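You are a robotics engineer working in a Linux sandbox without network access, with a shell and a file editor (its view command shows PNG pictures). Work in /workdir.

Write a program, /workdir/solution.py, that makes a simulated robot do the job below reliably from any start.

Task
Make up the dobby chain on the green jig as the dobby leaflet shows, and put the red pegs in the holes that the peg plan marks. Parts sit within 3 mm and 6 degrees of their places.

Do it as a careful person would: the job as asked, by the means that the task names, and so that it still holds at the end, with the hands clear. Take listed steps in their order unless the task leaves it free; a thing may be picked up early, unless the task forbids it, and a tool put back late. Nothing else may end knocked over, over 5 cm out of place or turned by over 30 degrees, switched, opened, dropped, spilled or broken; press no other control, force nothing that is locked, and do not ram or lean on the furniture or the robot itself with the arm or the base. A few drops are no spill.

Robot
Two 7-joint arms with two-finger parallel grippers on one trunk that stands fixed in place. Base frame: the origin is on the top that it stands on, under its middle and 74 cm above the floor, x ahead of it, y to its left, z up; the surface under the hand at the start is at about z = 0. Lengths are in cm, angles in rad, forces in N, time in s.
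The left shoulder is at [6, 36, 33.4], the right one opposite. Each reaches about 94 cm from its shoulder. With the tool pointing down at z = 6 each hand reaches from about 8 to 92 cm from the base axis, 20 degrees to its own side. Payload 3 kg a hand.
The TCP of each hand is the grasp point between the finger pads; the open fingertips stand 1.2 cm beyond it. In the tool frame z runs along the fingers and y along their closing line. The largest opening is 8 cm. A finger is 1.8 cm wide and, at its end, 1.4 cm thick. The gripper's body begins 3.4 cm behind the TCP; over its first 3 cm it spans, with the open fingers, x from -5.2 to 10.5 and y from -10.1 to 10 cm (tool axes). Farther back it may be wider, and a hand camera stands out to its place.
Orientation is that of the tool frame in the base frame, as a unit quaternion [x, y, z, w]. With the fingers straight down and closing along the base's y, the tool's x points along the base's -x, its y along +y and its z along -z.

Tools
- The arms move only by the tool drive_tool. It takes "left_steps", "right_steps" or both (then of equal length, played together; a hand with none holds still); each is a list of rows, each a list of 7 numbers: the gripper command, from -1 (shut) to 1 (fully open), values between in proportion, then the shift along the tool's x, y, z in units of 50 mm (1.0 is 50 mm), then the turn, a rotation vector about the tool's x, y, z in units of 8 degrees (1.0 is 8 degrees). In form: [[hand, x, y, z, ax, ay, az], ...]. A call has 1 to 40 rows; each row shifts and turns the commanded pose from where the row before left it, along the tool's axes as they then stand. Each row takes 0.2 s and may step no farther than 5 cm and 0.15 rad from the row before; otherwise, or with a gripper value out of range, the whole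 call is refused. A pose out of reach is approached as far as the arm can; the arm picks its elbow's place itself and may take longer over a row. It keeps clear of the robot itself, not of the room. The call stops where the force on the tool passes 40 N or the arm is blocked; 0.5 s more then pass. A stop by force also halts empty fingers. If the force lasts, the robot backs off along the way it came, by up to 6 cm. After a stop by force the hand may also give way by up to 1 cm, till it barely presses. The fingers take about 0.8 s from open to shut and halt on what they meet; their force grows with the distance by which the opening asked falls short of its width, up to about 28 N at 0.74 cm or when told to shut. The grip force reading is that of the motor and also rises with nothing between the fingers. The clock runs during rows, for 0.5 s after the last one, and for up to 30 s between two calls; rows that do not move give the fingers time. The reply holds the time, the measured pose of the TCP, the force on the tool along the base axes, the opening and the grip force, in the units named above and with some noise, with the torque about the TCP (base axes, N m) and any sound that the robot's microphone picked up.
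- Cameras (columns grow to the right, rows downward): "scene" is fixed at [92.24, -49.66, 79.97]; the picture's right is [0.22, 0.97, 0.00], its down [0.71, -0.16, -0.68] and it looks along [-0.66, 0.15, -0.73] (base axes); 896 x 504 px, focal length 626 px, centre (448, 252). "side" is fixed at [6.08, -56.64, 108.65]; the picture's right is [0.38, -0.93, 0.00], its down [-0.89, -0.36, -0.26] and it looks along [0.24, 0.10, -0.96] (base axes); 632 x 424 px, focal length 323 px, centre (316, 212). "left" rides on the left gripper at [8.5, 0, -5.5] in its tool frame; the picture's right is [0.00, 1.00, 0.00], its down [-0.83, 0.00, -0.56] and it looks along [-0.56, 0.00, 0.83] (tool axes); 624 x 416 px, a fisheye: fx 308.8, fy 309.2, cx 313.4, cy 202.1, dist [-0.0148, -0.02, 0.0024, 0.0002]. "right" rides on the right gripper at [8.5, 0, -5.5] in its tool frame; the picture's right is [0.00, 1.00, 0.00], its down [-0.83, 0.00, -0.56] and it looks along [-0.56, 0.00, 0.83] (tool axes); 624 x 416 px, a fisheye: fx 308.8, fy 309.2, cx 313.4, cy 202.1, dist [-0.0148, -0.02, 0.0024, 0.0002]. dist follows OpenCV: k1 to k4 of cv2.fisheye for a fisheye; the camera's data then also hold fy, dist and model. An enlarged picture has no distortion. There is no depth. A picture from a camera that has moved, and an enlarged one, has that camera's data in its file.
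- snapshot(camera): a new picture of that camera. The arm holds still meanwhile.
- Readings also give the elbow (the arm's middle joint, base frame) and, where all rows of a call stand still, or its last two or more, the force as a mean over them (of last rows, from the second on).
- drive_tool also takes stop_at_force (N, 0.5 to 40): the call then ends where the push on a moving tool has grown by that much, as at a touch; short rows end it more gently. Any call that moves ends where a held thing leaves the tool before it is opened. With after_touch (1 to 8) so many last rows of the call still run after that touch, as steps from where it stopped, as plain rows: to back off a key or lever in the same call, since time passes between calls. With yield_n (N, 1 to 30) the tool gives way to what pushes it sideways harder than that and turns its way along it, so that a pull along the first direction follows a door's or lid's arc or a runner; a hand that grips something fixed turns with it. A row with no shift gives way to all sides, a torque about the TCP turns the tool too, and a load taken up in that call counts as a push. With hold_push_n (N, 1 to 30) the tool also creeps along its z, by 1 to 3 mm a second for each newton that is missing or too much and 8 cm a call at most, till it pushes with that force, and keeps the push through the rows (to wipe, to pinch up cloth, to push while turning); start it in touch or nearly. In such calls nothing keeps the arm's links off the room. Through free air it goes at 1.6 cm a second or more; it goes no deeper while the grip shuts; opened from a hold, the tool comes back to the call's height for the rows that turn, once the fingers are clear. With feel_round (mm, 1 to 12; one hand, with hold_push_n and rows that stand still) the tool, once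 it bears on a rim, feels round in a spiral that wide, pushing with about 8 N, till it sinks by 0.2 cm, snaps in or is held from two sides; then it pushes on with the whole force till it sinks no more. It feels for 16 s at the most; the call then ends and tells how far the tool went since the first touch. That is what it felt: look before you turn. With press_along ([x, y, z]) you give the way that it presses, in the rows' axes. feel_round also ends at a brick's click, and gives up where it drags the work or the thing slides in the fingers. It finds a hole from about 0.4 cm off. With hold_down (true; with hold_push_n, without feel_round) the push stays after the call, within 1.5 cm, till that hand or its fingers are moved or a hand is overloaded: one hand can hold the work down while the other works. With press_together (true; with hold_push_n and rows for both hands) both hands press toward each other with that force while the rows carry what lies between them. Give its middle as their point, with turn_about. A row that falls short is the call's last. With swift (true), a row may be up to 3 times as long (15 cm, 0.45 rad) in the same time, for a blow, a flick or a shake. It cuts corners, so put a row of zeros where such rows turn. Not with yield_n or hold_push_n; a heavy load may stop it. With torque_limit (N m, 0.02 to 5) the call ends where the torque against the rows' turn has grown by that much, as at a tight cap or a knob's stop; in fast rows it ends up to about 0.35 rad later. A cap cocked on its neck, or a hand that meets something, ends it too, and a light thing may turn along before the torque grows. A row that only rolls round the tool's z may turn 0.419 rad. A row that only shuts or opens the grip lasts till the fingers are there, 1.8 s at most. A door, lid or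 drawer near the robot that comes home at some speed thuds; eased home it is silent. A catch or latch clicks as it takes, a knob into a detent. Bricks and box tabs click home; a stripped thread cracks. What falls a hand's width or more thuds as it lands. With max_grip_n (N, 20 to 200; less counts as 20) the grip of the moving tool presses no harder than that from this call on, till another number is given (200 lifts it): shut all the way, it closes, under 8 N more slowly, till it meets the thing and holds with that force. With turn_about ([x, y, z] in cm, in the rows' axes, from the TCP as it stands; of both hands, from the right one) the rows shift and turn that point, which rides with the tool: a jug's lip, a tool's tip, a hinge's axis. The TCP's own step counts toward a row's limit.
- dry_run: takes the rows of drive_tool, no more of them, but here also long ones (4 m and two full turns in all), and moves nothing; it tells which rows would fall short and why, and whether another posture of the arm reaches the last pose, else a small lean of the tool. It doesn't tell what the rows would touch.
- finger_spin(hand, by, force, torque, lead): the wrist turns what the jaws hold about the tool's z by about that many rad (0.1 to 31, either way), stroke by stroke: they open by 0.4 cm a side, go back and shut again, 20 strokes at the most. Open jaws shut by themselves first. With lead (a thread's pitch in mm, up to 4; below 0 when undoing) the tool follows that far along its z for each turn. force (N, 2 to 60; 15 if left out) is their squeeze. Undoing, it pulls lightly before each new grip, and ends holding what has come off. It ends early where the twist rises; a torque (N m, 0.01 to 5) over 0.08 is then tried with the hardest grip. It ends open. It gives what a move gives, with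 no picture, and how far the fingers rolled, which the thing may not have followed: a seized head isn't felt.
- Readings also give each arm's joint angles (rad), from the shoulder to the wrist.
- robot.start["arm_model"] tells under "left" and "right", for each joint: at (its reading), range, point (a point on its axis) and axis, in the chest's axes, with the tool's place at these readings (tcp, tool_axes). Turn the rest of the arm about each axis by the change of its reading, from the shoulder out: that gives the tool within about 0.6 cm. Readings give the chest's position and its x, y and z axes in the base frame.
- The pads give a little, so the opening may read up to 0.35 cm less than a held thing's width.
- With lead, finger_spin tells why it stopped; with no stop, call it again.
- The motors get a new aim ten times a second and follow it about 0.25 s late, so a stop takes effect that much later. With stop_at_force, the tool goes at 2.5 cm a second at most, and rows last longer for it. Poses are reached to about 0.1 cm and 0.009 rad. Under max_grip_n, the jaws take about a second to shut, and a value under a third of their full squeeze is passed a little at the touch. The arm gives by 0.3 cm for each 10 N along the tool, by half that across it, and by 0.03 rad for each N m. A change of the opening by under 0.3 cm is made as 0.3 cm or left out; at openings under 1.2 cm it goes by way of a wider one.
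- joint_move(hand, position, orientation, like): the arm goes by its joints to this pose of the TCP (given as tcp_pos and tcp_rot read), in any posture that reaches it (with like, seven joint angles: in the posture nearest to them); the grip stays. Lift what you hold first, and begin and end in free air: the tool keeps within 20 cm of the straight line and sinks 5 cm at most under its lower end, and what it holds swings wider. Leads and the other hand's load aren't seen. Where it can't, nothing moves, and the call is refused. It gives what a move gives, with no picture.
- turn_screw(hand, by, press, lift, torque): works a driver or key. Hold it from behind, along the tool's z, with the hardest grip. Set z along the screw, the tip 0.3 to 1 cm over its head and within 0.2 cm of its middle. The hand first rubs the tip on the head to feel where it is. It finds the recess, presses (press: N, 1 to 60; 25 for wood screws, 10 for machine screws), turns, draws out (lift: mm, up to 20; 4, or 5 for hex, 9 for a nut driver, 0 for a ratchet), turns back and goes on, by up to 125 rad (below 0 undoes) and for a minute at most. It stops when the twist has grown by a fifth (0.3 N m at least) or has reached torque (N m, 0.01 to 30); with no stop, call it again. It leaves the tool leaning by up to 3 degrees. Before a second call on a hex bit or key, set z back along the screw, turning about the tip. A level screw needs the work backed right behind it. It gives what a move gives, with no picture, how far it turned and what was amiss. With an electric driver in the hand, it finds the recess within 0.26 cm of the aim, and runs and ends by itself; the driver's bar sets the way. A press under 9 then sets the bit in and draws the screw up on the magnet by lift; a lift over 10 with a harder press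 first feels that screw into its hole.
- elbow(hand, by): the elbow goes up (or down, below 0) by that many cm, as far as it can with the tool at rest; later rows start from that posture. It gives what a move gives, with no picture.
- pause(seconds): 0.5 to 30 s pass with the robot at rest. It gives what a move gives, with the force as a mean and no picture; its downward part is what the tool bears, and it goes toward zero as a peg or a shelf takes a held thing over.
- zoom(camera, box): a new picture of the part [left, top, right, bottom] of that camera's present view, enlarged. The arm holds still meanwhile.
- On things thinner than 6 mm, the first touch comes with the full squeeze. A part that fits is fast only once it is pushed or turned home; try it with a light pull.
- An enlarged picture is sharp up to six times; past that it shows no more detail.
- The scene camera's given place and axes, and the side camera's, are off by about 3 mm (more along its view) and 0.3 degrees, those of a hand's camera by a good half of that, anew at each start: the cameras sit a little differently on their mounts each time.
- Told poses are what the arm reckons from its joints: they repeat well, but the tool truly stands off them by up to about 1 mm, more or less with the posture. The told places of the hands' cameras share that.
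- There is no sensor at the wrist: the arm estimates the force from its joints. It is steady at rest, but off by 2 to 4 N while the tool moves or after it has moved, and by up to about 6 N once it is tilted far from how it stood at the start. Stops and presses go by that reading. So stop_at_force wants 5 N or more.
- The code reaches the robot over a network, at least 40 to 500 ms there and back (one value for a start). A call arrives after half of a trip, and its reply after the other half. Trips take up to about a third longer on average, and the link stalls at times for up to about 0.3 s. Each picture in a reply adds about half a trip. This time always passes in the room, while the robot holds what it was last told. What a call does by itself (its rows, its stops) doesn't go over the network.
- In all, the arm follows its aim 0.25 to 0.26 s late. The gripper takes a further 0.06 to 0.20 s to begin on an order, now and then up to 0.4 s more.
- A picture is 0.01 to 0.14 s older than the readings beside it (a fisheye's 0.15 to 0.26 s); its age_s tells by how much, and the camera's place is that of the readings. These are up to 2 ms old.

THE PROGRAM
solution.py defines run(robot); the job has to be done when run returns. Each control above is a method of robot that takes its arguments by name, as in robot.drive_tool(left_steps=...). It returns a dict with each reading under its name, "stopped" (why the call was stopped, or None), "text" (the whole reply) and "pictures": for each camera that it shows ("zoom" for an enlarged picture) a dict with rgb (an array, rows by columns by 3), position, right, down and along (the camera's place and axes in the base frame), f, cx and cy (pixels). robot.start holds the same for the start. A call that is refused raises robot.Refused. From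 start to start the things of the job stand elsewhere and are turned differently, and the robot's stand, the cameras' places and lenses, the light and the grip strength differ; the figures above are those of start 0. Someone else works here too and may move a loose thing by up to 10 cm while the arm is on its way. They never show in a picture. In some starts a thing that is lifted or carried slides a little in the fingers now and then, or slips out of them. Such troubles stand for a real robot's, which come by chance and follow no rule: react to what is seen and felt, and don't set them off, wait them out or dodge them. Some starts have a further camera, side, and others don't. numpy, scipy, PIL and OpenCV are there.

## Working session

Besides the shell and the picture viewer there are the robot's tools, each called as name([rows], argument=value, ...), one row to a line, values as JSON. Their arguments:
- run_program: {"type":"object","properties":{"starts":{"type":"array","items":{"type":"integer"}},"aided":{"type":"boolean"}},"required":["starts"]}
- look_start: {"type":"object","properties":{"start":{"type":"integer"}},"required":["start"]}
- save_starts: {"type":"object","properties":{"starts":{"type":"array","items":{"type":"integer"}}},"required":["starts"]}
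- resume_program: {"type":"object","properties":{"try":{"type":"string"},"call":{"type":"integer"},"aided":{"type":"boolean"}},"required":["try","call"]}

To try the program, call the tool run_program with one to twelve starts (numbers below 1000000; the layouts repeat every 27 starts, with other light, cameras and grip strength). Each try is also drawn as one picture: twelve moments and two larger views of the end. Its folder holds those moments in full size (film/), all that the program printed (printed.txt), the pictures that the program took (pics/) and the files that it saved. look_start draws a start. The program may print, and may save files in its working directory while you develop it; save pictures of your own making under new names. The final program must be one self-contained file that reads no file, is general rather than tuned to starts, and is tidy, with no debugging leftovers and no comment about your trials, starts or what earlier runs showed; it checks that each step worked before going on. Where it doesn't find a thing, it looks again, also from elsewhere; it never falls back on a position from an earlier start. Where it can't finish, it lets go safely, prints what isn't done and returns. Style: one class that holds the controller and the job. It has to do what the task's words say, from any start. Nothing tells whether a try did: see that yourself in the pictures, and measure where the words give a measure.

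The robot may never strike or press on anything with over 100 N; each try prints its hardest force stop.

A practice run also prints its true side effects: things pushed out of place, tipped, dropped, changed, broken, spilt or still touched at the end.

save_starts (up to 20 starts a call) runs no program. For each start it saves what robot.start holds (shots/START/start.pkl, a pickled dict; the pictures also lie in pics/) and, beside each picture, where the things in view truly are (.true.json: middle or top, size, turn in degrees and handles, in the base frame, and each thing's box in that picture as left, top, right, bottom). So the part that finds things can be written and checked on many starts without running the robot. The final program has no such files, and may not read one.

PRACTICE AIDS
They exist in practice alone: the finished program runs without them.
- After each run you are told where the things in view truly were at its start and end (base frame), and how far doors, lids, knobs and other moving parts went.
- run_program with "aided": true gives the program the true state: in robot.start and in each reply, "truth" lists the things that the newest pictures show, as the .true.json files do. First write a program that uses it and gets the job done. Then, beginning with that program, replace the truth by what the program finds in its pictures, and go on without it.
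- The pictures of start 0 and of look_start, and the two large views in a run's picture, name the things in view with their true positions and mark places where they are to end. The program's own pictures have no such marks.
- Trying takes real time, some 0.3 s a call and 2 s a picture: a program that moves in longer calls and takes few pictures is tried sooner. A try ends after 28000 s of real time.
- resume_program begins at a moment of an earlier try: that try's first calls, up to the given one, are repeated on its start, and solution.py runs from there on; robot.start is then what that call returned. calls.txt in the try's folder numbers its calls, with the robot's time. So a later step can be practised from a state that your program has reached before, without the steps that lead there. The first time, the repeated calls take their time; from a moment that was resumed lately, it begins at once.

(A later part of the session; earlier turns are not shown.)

View /workdir/dev/v.png

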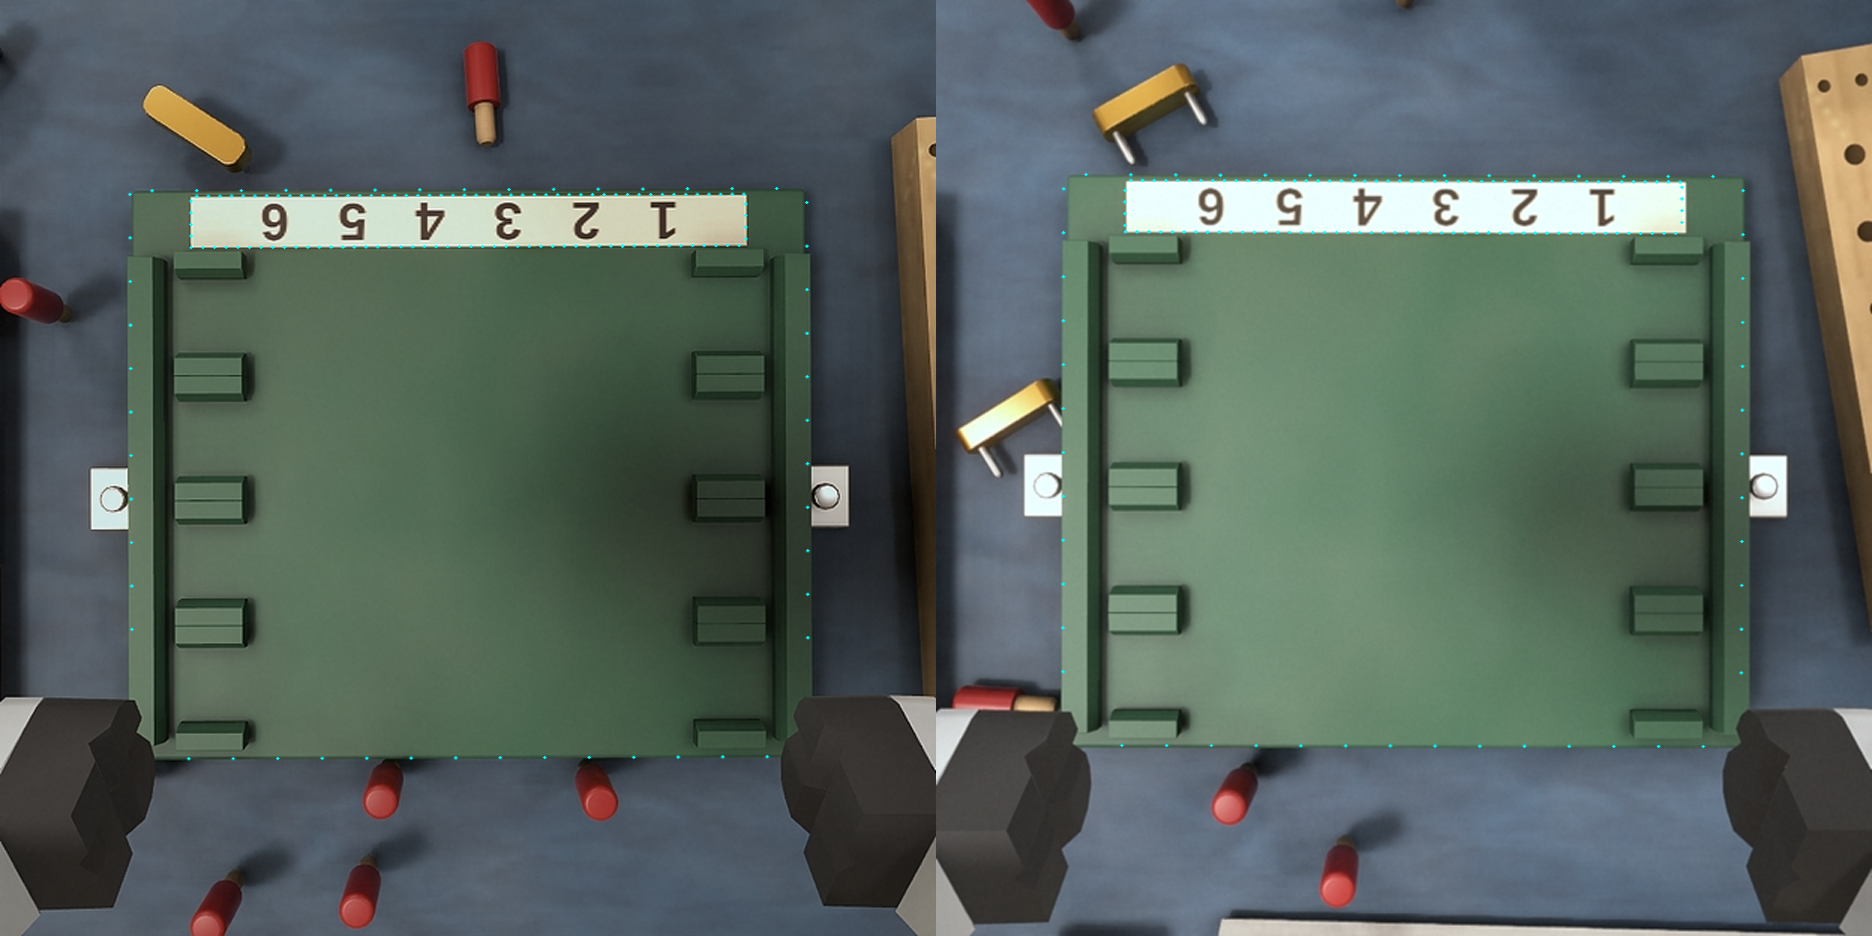

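```bash
cd /workdir; ls; ls src dev; wc -l src/*; cat src/10_head.py src/20_robot.py
```

```text
dev
pics
runs
shots
solution.py
src
start0
dev:
base.py
cam.py
data.py
data2.py
exp_survey.py
h1.py
h2.py
h3.py
k1.py
k2.py
k3.py
kin.py
lst.py
m.py
mock.py
o1.py
o2.py
o3.py
o4.py
o5.py
sph.py
sph2.py
t1.py
v.png
v2.png

src:
10_head.py
20_robot.py
30_camera.py
40_things.py
50_finding.py
60_motion.py
  106 src/10_head.py
  192 src/20_robot.py
  141 src/30_camera.py
   72 src/40_things.py
  168 src/50_finding.py
  149 src/60_motion.py
  828 total
"""Make up the dobby chain on the green jig and peg it as the peg plan shows.

Lengths are in cm and poses are 4x4 matrices in the base frame.
"""
from itertools import product
from types import SimpleNamespace as Record

import cv2
import numpy as np
from scipy import ndimage
from scipy.spatial import ConvexHull
from scipy.spatial.distance import cdist
from scipy.spatial.transform import Rotation


# ---------------------------------------------------------------- geometry

def shift(x=0.0, y=0.0, z=0.0):
    pose = np.eye(4)
    pose[:3, 3] = x, y, z
    return pose


def turn(axis, degrees):
    i, j = {"x": (1, 2), "y": (2, 0), "z": (0, 1)}[axis]
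    pose = np.eye(4)
    pose[i, i] = pose[j, j] = np.cos(np.radians(degrees))
    pose[j, i] = np.sin(np.radians(degrees))
    pose[i, j] = -pose[j, i]
    return pose


def inverse(pose):
    return np.linalg.inv(pose)


def carry(pose, points):
    """Points of a frame, or of a stack of frames, in the parent frame."""
    return np.asarray(points) @ np.swapaxes(pose[..., :3, :3], -1, -2) + pose[..., None, :3, 3]


def unit(vectors):
    return vectors / np.maximum(np.linalg.norm(vectors, axis=-1, keepdims=True), 1e-9)


def difference(start, goal):
    """Shift and rotation vector, in base axes, from one pose to another."""
    spin = goal[..., :3, :3] @ np.swapaxes(start[..., :3, :3], -1, -2)
    return goal[..., :3, 3] - start[..., :3, 3], Rotation.from_matrix(spin).as_rotvec()


def between(start, goal, count):
    """Evenly spaced poses from start to goal, both included."""
    way, spin = difference(start, goal)
    share = np.linspace(0, 1, count)[:, None]
    poses = np.tile(start, (count, 1, 1))
    poses[:, :3, 3] += share * way
    poses[:, :3, :3] = Rotation.from_rotvec(share * spin).as_matrix() @ start[:3, :3]
    return poses


def lattice(*axes):
    return np.array(list(product(*axes)), float)


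def box(pose, half, rounding=0.0):
    return Record(pose=pose, half=np.array(half, float) - rounding, rounding=rounding)


def block(xs, ys, zs, rounding=0.0):
    """A box along the axes, given by its limits."""
    limits = np.array([xs, ys, zs], float)
    return box(shift(*limits.mean(1)), np.ptp(limits, axis=1) / 2, rounding)


def moved(pose, boxes):
    return [Record(pose=pose @ b.pose, half=b.half, rounding=b.rounding) for b in boxes]


def box_distance(points, boxes, reach=np.inf):
    """Signed distance of each point to the nearest box; boxes beyond reach may be left out."""
    flat = points.reshape(-1, 3)
    low, high = flat.min(0), flat.max(0)
    nearest = np.full(len(flat), 1e3)
    for b in boxes:
        axes, centre = b.pose[:3, :3], b.pose[:3, 3]
        extent = np.abs(axes) @ b.half + b.rounding + reach
        if np.all(centre + extent > low) and np.all(centre - extent < high):
            over = np.abs((flat - centre) @ axes) - b.half
            outside = np.maximum(over, 0)
            distance = np.sqrt(np.einsum("ij,ij->i", outside, outside))
            inside = distance == 0
            distance[inside] = over[inside].max(1)
            np.minimum(nearest, distance - b.rounding, out=nearest)
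    return nearest.reshape(points.shape[:-1])


def clearance(poses, balls, boxes):
    """For each pose of a body made of balls (x, y, z, radius), its least distance to the boxes."""
    return (box_distance(carry(poses, balls[:, :3]), boxes, 8.0) - balls[:, 3]).min(-1)


def balls_at(points, radius):
    return np.c_[points, np.full(len(points), radius)]


# ---------------------------------------------------------------- the robot

HANDS = ("right", "left")
OTHER = {"right": "left", "left": "right"}
MIRROR = {"right": np.eye(4), "left": np.diag([1.0, -1, 1, 1])}
DOWN = np.diag([-1.0, 1, -1, 1])
ARM_BASE = shift(6, -36, 0.1)
# Modified Denavit-Hartenberg rows (a, d, alpha) of the right arm; the left is its mirror image.
DH = ((0, 33.3, 0), (0, 0, -90), (0, 31.6, 90), (8.25, 0, 90), (-8.25, 38.4, -90), (0, 0, 90),
      (8.8, 0, 90))
JOINT_FRAMES = [turn("x", alpha) @ shift(a, 0, d) for a, d, alpha in DH]
JOINT_SIGN = np.array([1, 1, 1, -1, 1, -1, 1.0])
JOINT_ZERO = np.array([0, 0, 0, 0, 0, np.pi, 0])
JOINT_RANGE = np.array([[-2.862, -1.727, -2.862, 0.105, -2.862, -0.575, -3.647],
                        [2.862, 1.727, 2.862, 3.036, 2.862, 3.124, 2.076]])
FLANGE_TO_TOOL = shift(z=20.7) @ turn("z", 180)
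PARKED = np.array([-1.5, -0.4, 0, 2.4, 0, 1.1, -1.5])
CAMERA_TILT = 34.2
CAMERA_MOUNT = shift(8.5, 0, -5.5) @ turn("y", -CAMERA_TILT) @ turn("z", 90)
FINGER_TIP = 1.2

# The arm's links as balls: link, centre in that link's frame, radius.
ARM_BALLS = np.array([
    (0, 0, 0, 3, 7.3), (0, 0, 0, 9, 6.2), (0, -6, 0, 4, 8.0), (0, -12, 0, 3, 7.0),
    (1, 0, 0, -17, 5.7), (1, 0, -1, -12, 5.7), (1, 0, -4, -6, 5.3), (1, 0, -7.5, 0, 5.7),
    (1, 0, -3, 0, 5.7), (2, 0, 0, 3, 5.7), (2, 0, 0, 7.5, 5.7), (2, 0, -6, 4, 5.3),
    (2, 0, -12, 1, 5.7), (2, 0, -17, 0, 5.7), (3, 0, 0, -10, 5.7), (3, 2, 1, -6, 5.5),
    (3, 8.25, 6, 0, 5.5), (3, 8.25, 2, 0, 5.5), (3, 5, 4, -3, 5.3), (4, 0, 0, 2, 5.5),
    (4, 0, 0, 6, 5.5), (4, -4, 3, 4, 5.3), (4, -8.25, 9.5, 0, 5.7), (4, -7, 6, 1, 5.5),
    (5, 0, 0, -22, 5.7), (5, 0, 3, -18, 5.0), (5, 0, 7, -14, 3.8), (5, 0, 8.5, -10, 3.5),
    (5, 0, 9, -6, 3.8), (5, 0, 8, 0, 5.0), (5, 0, 5, 0, 5.0), (6, 0, 0, 1, 4.8),
    (6, 4.5, 0, 1, 5.0), (6, 8.8, 4, 0, 5.2), (6, 8.8, -1, 0, 4.6)])
ARM_LINK, ARM_RADIUS = ARM_BALLS[:, 0].astype(int), ARM_BALLS[:, 4]
# The gripper's body, wrist and camera in the tool frame.
PALM_BALLS = np.vstack([
    balls_at(lattice((-1, 1), np.linspace(-9.2, 9.2, 15), (-4.4,)), 1.05),
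    balls_at(lattice((0,), np.linspace(-8.2, 8.2, 9), (-6.5, -9.5)), 2.25),
    balls_at(lattice((-4.4,), (-0.8, 0.8), (-5.3, -7.5)), 1.0),
    [(0, 0, -13, 4.6), (0, 0, -17, 4.6), (0, 6, -13.5, 3.2), (0, -6, -13.5, 3.2),
     (9.3, 0, -6.6, 2.4), (6.3, 0, -8, 1.3), (3.5, 0, -9.3, 1.6)]])
# The whole hand in few balls, for long moves.
COARSE_HAND = np.vstack([
    balls_at(lattice((0,), (-7.5, -2.5, 2.5, 7.5), (-6.3, -11.5)), 3.7),
    balls_at(lattice((0,), (-4.5, 0, 4.5), (-1.0,)), 2.6),
    [(0, 0, -16, 4.8), (9.3, 0, -6.6, 2.4), (5, 0, -8.6, 2.0), (-3.8, 0, -6.4, 2.6)]])
# The table, the camera mast between the arms and the arms' own feet.
FIXTURES = [
    block((-60, 130), (-200, 200), (-30, 0)),
    block((-5, 6), (-5.5, 5.5), (-6, 10.5), 5.4), block((-10, 7.5), (-3, 3), (4, 12)),
    box(shift(-6.6, 0, 40) @ turn("y", -12.4), (2.6, 2.6, 34), 2.0),
    block((-22, -4), (-10, 10), (60, 80)),
    block((-10, 4.5), (26.3, 45.7), (-1, 2.5)), block((-10, 4.5), (-45.7, -26.3), (-1, 2.5)),
    block((-12, 13.3), (28.7, 43.3), (-8, 12), 7.2), block((-12, 13.3), (-43.3, -28.7), (-8, 12), 7.2)]


def finger_balls(opening):
    """Points all over the two fingers at this opening."""
    x, depth, z, side = lattice(np.linspace(-0.9, 0.9, 4), (0, 0.5, 1),
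                                np.linspace(FINGER_TIP, -3.4, 8), (-1, 1)).T
    thickness = np.minimum(1.45 + 0.32 * (FINGER_TIP - z), 2.65)
    return balls_at(np.c_[x, side * (opening / 2 + depth * thickness), z], 0.0)


def hand_balls(opening):
    return np.vstack([PALM_BALLS, finger_balls(opening)])


def about_z(angles):
    poses = np.tile(np.eye(4), (len(angles), 1, 1))
    poses[:, 0, 0] = poses[:, 1, 1] = np.cos(angles)
    poses[:, 1, 0] = np.sin(angles)
    poses[:, 0, 1] = -poses[:, 1, 0]
    return poses


def link_frames(hand, postures):
    """Frames of links 0 to 7 and of the tool, for each row of joint readings."""
    angles = np.atleast_2d(postures) * JOINT_SIGN + JOINT_ZERO
    frames = [np.tile(MIRROR[hand] @ ARM_BASE, (len(angles), 1, 1))]
    for joint, fixed in enumerate(JOINT_FRAMES):
        frames.append(frames[-1] @ fixed @ about_z(angles[:, joint]))
    frames.append(frames[-1] @ FLANGE_TO_TOOL @ MIRROR[hand])
    return np.stack(frames, 1)


def arm_points(frames):
    frames = frames[:, ARM_LINK]
    return np.einsum("nbij,bj->nbi", frames[..., :3, :3], ARM_BALLS[:, 1:4]) + frames[..., :3, 3]


def whole_arm(hand, posture):
    """An arm with its hand as balls in the base frame."""
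    frames = link_frames(hand, posture)
    points = np.vstack([arm_points(frames)[0], carry(frames[0, 8], COARSE_HAND[:, :3])])
    return np.c_[points, np.r_[ARM_RADIUS, COARSE_HAND[:, 3]]]


def ball_gap(points, radii, balls):
    """For each set of balls in a stack, the least gap to a set of fixed balls."""
    gaps = cdist(points.reshape(-1, 3), balls[:, :3]) - balls[:, 3]
    return (gaps.min(1).reshape(points.shape[:2]) - radii).min(1)


def limit_margin(postures):
    return np.minimum(postures - JOINT_RANGE[0], JOINT_RANGE[1] - postures).min(-1)


def postures_for(hand, tool, samples=60):
    """Joint readings that give this tool pose, in closed form for sampled wrist rolls."""
    flange = inverse(ARM_BASE) @ MIRROR[hand] @ tool @ MIRROR[hand] @ inverse(FLANGE_TO_TOOL)
    q7 = np.linspace(*JOINT_RANGE[:, 6], samples)
    wrist = flange @ about_z(-q7) @ inverse(JOINT_FRAMES[6])
    shoulder = (inverse(wrist) @ [0, 0, 33.3, 1])[:, :3]
    upper, lower = np.hypot(31.6, 8.25), np.hypot(38.4, 8.25)
    found = []
    with np.errstate(invalid="ignore"):
        elbow = np.arccos((upper ** 2 + lower ** 2 - (shoulder ** 2).sum(1)) / (2 * upper * lower))
        q4 = elbow - np.pi - np.arctan2(8.25, 31.6) - np.arctan2(8.25, 38.4)
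        across = 8.25 - 8.25 * np.cos(q4) - 31.6 * np.sin(q4)
        along = 8.25 * np.sin(q4) - 31.6 * np.cos(q4) - 38.4
        spread = np.arccos(along / np.hypot(shoulder[:, 0], shoulder[:, 1]))
        for wrist_side in (1, -1):
            q6 = np.arctan2(shoulder[:, 0], shoulder[:, 1]) + wrist_side * spread
            sixth = JOINT_FRAMES[5] @ about_z(q6)
            seen = np.einsum("nij,nj->ni", sixth[:, :3, :3], shoulder)
            q5 = np.arctan2(0, across) - np.arctan2(seen[:, 1], seen[:, 0])
            forearm = JOINT_FRAMES[3] @ about_z(q4) @ JOINT_FRAMES[4] @ about_z(q5) @ sixth
            third = wrist[:, :3, :3] @ np.swapaxes(forearm[:, :3, :3], 1, 2)
            for side in (1, -1):
                q1 = np.arctan2(side * third[:, 1, 2], side * third[:, 0, 2])
                q2 = side * np.arccos(np.clip(third[:, 2, 2], -1, 1))
                q3 = np.arctan2(side * third[:, 2, 1], -side * third[:, 2, 0])
                postures = (np.c_[q1, q2, q3, q4, q5, q6, q7] - JOINT_ZERO) * JOINT_SIGN
                postures[:, :6] = (postures[:, :6] + np.pi) % (2 * np.pi) - np.pi
                found.append(postures[limit_margin(postures) > 0.05])
    found = np.concatenate(found)
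    found = found[np.argsort(awkwardness(found))]
    if len(found) > 1:
        # With the forearm square to the tool the roll samples skip the upright postures.
        middles = (found[0] + found[1:6]) / 2
        middles = middles[np.abs(middles - found[0]).max(1) < 1.1]
        found = np.vstack([found, follow(hand, middles, tool)])
    return found[np.isfinite(found[:, 0])]


def follow(hand, postures, tool):
    """Where the least joint motion takes these postures on the way to a nearby tool pose.

    A posture that can't get there comes back as NaN.
    """
    postures = np.array(postures, ndmin=2)
    if not len(postures):
        return postures
    goal = MIRROR[hand] @ tool @ MIRROR[hand]
    for _ in range(30):
        frames = link_frames("right", postures)
        way, spin = difference(frames[:, 8], goal)
        error = np.c_[way, 30 * spin]
        size = np.linalg.norm(error, axis=1, keepdims=True)
        if size.max() < 0.05:
            break
        axes = frames[:, 1:8, :3, 2] * JOINT_SIGN[:, None]
        levers = frames[:, 8:, :3, 3] - frames[:, 1:8, :3, 3]
        rates = np.concatenate([np.cross(axes, levers), 30 * axes], 2)
        step = error * np.minimum(1, 2.5 / np.maximum(size, 1e-9))
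        damped = np.swapaxes(rates, 1, 2) @ rates + 2.0 * np.eye(6)
        postures += (rates @ np.linalg.solve(damped, step[..., None]))[..., 0]
    postures[(size[:, 0] > 0.1) | (limit_margin(postures) < 0.04)] = np.nan
    return postures


def self_clearance(frames, arm, palm):
    """Room left between an arm's far and near links, less what its controller keeps."""
    def gap(points, radii, links):
        chosen = np.isin(ARM_LINK, links)
        distance = np.linalg.norm(points[:, :, None] - arm[:, None, chosen], axis=-1)
        return (distance - radii[:, None] - ARM_RADIUS[chosen]).min((1, 2))

    wrist = ARM_LINK >= 5
    low_palm = COARSE_HAND[:, 2] > -10
    return np.min([gap(arm[:, wrist], ARM_RADIUS[wrist], (0, 1, 2)) - 2.0,
                   gap(palm, COARSE_HAND[:, 3], (0, 1, 2)) - 4.0,
                   gap(palm[:, low_palm], COARSE_HAND[low_palm, 3], (3, 4, 5))], 0)


def awkwardness(postures):
    """A cost that prefers an upright arm with a straight wrist, away from the joint limits."""
    q = np.atleast_2d(postures)
    return (0.5 * q[:, 2] ** 2 + 0.3 * q[:, 4] ** 2 + 0.1 * q[:, 0] ** 2 + 0.05 * (q[:, 6] + 0.8) ** 2
            + 12 * np.maximum(0, 0.3 - limit_margin(q)) + 3 * np.maximum(0, 0.8 - q[:, 3]))
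```

```bash
cd /workdir; cat src/30_camera.py src/40_things.py
```

```text
# ---------------------------------------------------------------- cameras

def make_view(picture):
    left, _, right = np.linalg.svd([picture["right"], picture["down"], picture["along"]])
    return Record(rgb=picture.get("rgb"), origin=np.array(picture["position"], float), axes=left @ right,
                  focal=np.array([picture["f"], picture.get("fy", picture["f"])], float),
                  centre=np.array([picture["cx"], picture["cy"]], float),
                  fisheye=picture["dist"] if picture.get("model") == "fisheye" else None)


def bend(view, angle):
    return 1 + sum(k * angle ** (2 * n + 2) for n, k in enumerate(view.fisheye))


def project(view, points):
    """Pixels of points; those behind the camera fall far outside the picture."""
    local = (points - view.origin) @ view.axes.T
    if view.fisheye is None:
        flat = local[..., :2] / np.maximum(local[..., 2:], 1e-3)
    else:
        off_axis = np.hypot(local[..., :1], local[..., 1:2]) + 1e-9
        angle = np.arctan2(off_axis, local[..., 2:])
        flat = local[..., :2] / off_axis * angle * bend(view, np.minimum(angle, 1.3))
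    return flat * view.focal + view.centre


def rays(view, pixels):
    flat = (np.asarray(pixels, float) - view.centre) / view.focal
    if view.fisheye is None:
        local = np.concatenate([flat, np.ones_like(flat[..., :1])], -1)
    else:
        bent = np.linalg.norm(flat, axis=-1, keepdims=True) + 1e-9
        angle = bent
        for _ in range(8):
            angle = bent / bend(view, angle)
        local = np.concatenate([flat / bent * np.sin(angle), np.cos(angle)], -1)
    return unit(local @ view.axes)


def on_level(view, pixels, height):
    """Where the rays through these pixels meet the level plane at this height."""
    way = rays(view, pixels)
    return view.origin + way * (height - view.origin[2]) / np.minimum(way[..., 2:], -1e-3)


def hidden(origin, points, boxes=(), balls=()):
    """Which points lie behind a box or a ball, seen from the origin."""
    way = points - origin
    length = np.linalg.norm(way, axis=-1)
    blocked = np.zeros(length.shape, bool)
    for b in boxes:
        start = (origin - b.pose[:3, 3]) @ b.pose[:3, :3]
        step = way @ b.pose[:3, :3] + 1e-9
        half = b.half + b.rounding
        first, second = (-half - start) / step, (half - start) / step
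        enter, leave = np.minimum(first, second).max(-1), np.maximum(first, second).min(-1)
        blocked |= (enter < leave) & (leave > 0) & (enter < 1 - 0.15 / length)
    for *centre, radius in balls:
        share = np.clip(way @ (centre - origin) / length ** 2, 0, 1)
        blocked |= np.linalg.norm(origin + share[..., None] * way - centre, axis=-1) < radius
    return blocked


def camera_poses(point, distance, leans, sides=range(0, 360, 45)):
    """Tool poses from which the hand's camera looks at a point, the easiest first.

    The camera leans away from the plumb line by one of leans, toward one of the bearings in sides.
    """
    poses = []
    for lean, side, yaw in product(leans, sides, range(-150, 181, 30)):
        if lean or side == sides[0]:
            attitude = turn("z", side) @ turn("y", lean) @ turn("z", yaw - side) @ DOWN
            camera = shift(*point) @ attitude @ turn("z", 90) @ shift(z=-distance)
            tool = camera @ inverse(CAMERA_MOUNT)
            poses.append((lean + 0.15 * abs(yaw) + 20 * tool[2, 2], tool))
    return [tool for _, tool in sorted(poses, key=lambda entry: entry[0])]


def hand_blocks(tool, opening):
    """The parts of a hand that hide things from its own camera."""
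    inner = opening / 2 - 0.05
    fingers = [block((-0.95, 1.1), sorted((side * inner, side * (inner + thick))), span)
               for side in (-1, 1) for thick, span in ((1.7, (-0.6, 1.25)), (2.8, (-3.4, -0.6)))]
    return moved(tool, fingers + [block((-2.2, 2.2), (-11, 11), (-12, -3.3))])


def in_picture(view, pixels, border=3):
    height, width = view.rgb.shape[:2]
    inside = np.all((pixels > border) & (pixels < (width - 1 - border, height - 1 - border)), -1)
    if view.fisheye is not None:
        inside &= np.linalg.norm(pixels - view.centre, axis=-1) < 0.48 * width
    return inside


def visible(view, points, boxes=()):
    seen = in_picture(view, project(view, points))
    seen[seen] = ~hidden(view.origin, points[seen], [*view.blocks, *boxes], view.balls)
    return seen


def sample(image, pixels):
    pixels = np.clip(pixels, -1e4, 1e4).astype(np.float32)
    return cv2.remap(image, pixels[..., 0], pixels[..., 1], cv2.INTER_LINEAR,
                     borderMode=cv2.BORDER_REPLICATE)


def ramp(value, low, high):
    return np.clip((value - low) / (high - low), 0, 1)


def hues(rgb):
    """Log ratios red to green and green to blue, and the log of green."""
    logs = np.log(cv2.GaussianBlur(rgb.astype(np.float32), (0, 0), 0.8) + 8)
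    return logs[..., 0] - logs[..., 1], logs[..., 1] - logs[..., 2], logs[..., 1]


def table_hue(rgb):
    """The hue of the blue table top, which tells a camera's colour cast."""
    red, yellow, light = hues(rgb)
    bluish = (yellow < np.percentile(yellow, 25)) & (red < 0.1) & (light > 3.8) & (light < 5.2)
    return np.median(red[bluish]), np.median(yellow[bluish])


def colour_maps(rgb, cast):
    """How much each pixel looks like each material, from 0 to 1."""
    red, yellow, light = hues(rgb)
    red, yellow = red - cast[0], yellow - cast[1]
    lead = yellow - red
    wood = ramp(red, 0.08, 0.16) * ramp(yellow, 0.28, 0.36) * ramp(lead, 0.0, 0.07) * ramp(lead, 0.36, 0.27)
    glare = ramp(light, 5.3, 5.42) * (1 - wood)
    return {
        "red": ramp(lead, -0.2, -0.5),
        "brass": np.maximum(ramp(lead, 0.22, 0.36) * ramp(red, 0.03, 0.12), glare),
        "wood": wood,
        "brown": ramp(lead, 0.07, 0.01) * ramp(lead, -0.35, -0.2) * ramp(yellow, 0.18, 0.28),
        "green": ramp(yellow, 0.12, 0.22) * ramp(red, 0.1, 0.02),
        "pale": ramp(yellow, 0.04, 0.1) * ramp(red, 0.0, 0.06) * ramp(light, 4.7, 4.95) * ramp(lead, -0.1, 0),
        "warm": ramp(red + yellow, 0.05, 0.3),
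        "dark": ramp(light, 5.4, 3.2)}


# ---------------------------------------------------------------- the things of the job

def ring(radius, z, x=0.0, y=0.0, count=24):
    angles = np.linspace(0, 2 * np.pi, count, endpoint=False)
    return np.c_[x + radius * np.cos(angles), y + radius * np.sin(angles), np.full(count, z)]


def piece(colour, spacing, *corners):
    """A convex piece of a model; a flat one shows only from above."""
    corners = np.vstack(corners)
    return Record(colour=colour, spacing=spacing, corners=corners, flat=np.ptp(corners[:, 2]) == 0)


def link_rim(z, inset=0.0):
    return np.vstack([ring(0.45 - inset, z, x, y, 16) for x in (-1.55, 1.55) for y in (-0.15, 0.15)])


LAG_HALF = np.array([10.8, 1.3, 0.9])
PEG_HOLES = np.array([7.0, 4.2, 1.4, -1.4, -4.2, -7.0])
PIN_HOLES = lattice((-9.6, 9.6), (-0.7, 0.7))
LAG_HOLES = ([piece("dark", 0.17, ring(0.38, 0.9, x)) for x in PEG_HOLES]
             + [piece("dark", 0.15, ring(0.225, 0.9, x, y)) for x, y in PIN_HOLES])
# Each part has its origin in its middle and z up as it sits in the chain; long parts lie along x.
MODELS = {
    "lag": [piece("wood", 0.6, lattice((-1, 1), (-1, 1), (-1, 1)) * LAG_HALF)] + LAG_HOLES,
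    "link": [piece("brass", 0.15, link_rim(0.2), link_rim(1.05), link_rim(1.1, 0.05))]
            + [piece("warm", 0.2, ring(0.17, 0.2, x, 0, 12), ring(0.17, -0.9, x, 0, 12),
                     ring(0.07, -1.1, x, 0, 12)) for x in (-1.5, 1.5)],
    "peg": [piece("red", 0.12, ring(0.6, -0.4), ring(0.6, 1.55), ring(0.54, 1.72), ring(0.38, 1.8)),
            piece("wood", 0.12, ring(0.35, -0.4), ring(0.35, -1.62), ring(0.2, -1.8))],
    "jig": [piece("green", 1.5, lattice((-11.1, 9.4), (-12.2, 12.2), (0, 1.8))),
            piece("pale", 0.4, lattice((-10.9, -9.05), (-10, 10), (1.8,)))],
    "rack": [piece("brown", 0.8, lattice((-10.5, 10.5), (-4.1, 4.1), (0, 2.1)))]}
# A card's origin is under the middle of its lower edge; x runs back and the face leans that way.
CARD_FACE = shift(z=0.3) @ turn("y", -60)
CARD_SIZES = {"leaflet": (29.7, 42.0), "plan": (20.4, 19.4)}
MODELS.update({name: [piece("pale", 0.8, carry(CARD_FACE, lattice((0, high), (-wide / 2, wide / 2), (0, -0.1))))]
               for name, (high, wide) in CARD_SIZES.items()})
# The marks of the peg plan: rows from the numbers upward, columns 1 to 6.
PLAN_MARKS = carry(CARD_FACE, lattice(4.8 + 3.47 * np.arange(4), 2.76 * (2.5 - np.arange(6)), (0,)))
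# The finger pads of the open hand as its camera sees them, traced on the planes of their faces.
PAD_OUTLINE = np.array([(-0.75, -0.55), (0.9, -1.42), (2.42, -1.42), (2.42, -0.25), (0.85, 1.1),
                        (-0.2, 1.13), (-0.68, 0.85), (-0.78, 0.3)])
PADS = [piece("dark", 0.15, np.insert(PAD_OUTLINE, 1, side * 4.0, 1)) for side in (-1, 1)]

SLOTS = np.array([-6.6, -2.2, 2.2, 6.6])
BODIES = {
    "lag": [box(np.eye(4), LAG_HALF)],
    "link": [block((-2, 2), (-0.6, 0.6), (0.2, 1.1), 0.2), block((-1.75, 1.75), (-0.3, 0.3), (-1.1, 0.6), 0.2)],
    "peg": [block((-0.6, 0.6), (-0.6, 0.6), (-1.9, 2.0), 0.58)],
    "jig": [block((-11.1, 9.4), (-12.2, 12.2), (-1, 1.8)), block((-1.1, 1.1), (-14.2, 14.2), (-1, 0.3)),
            block((-0.5, 0.5), (-13.7, 13.7), (-1, 0.7)),
            block((-8.6, 8.6), (10.9, 12.2), (0, 2.8)), block((-8.6, 8.6), (-12.2, -10.9), (0, 2.8))]
           + [block((x - 0.85, x + 0.85), (y - 1.2, y + 1.2), (0, 2.6))
              for x in (-8.5, -4.4, 0, 4.4, 8.5) for y in (-9.2, 9.2)],
    "rack": [block((-10.6, 10.6), (-4.2, 4.2), (-1, 2.1))]}
BODIES.update({name: moved(CARD_FACE, [block((-1, high), (-wide / 2, wide / 2), (-3, 0.05))])
               + [block((1, high * 0.6), (-wide / 2, wide / 2), (-1, 1.5))]
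               for name, (high, wide) in CARD_SIZES.items()})

# The ways a small part may rest, by the height of its coloured body over the ground:
# that body's footprint, and the poses that go with it (over holes only, where marked).
RESTS = {
    "peg": [(2.0, (1.2, 1.2), [(shift(z=1.8), False), (shift(z=0.4), True)]),
            (0.6, (2.2, 1.2), [(turn("z", yaw) @ shift(-0.7, 0, 0.6) @ turn("y", 90), False)
                               for yaw in (0, 180)])],
    "link": [(1.75, (4.0, 1.2), [(shift(z=1.1), False)]),
             (0.55, (4.0, 1.1), [(shift(z=1.1) @ turn("x", 180), False), (shift(z=-0.2), True)]
              + [(turn("z", yaw) @ shift(0, 0.65, 0.6) @ turn("x", 90), False) for yaw in (0, 180)])]}
COLOURS = {"lag": "wood", "link": "brass", "peg": "red"}
```

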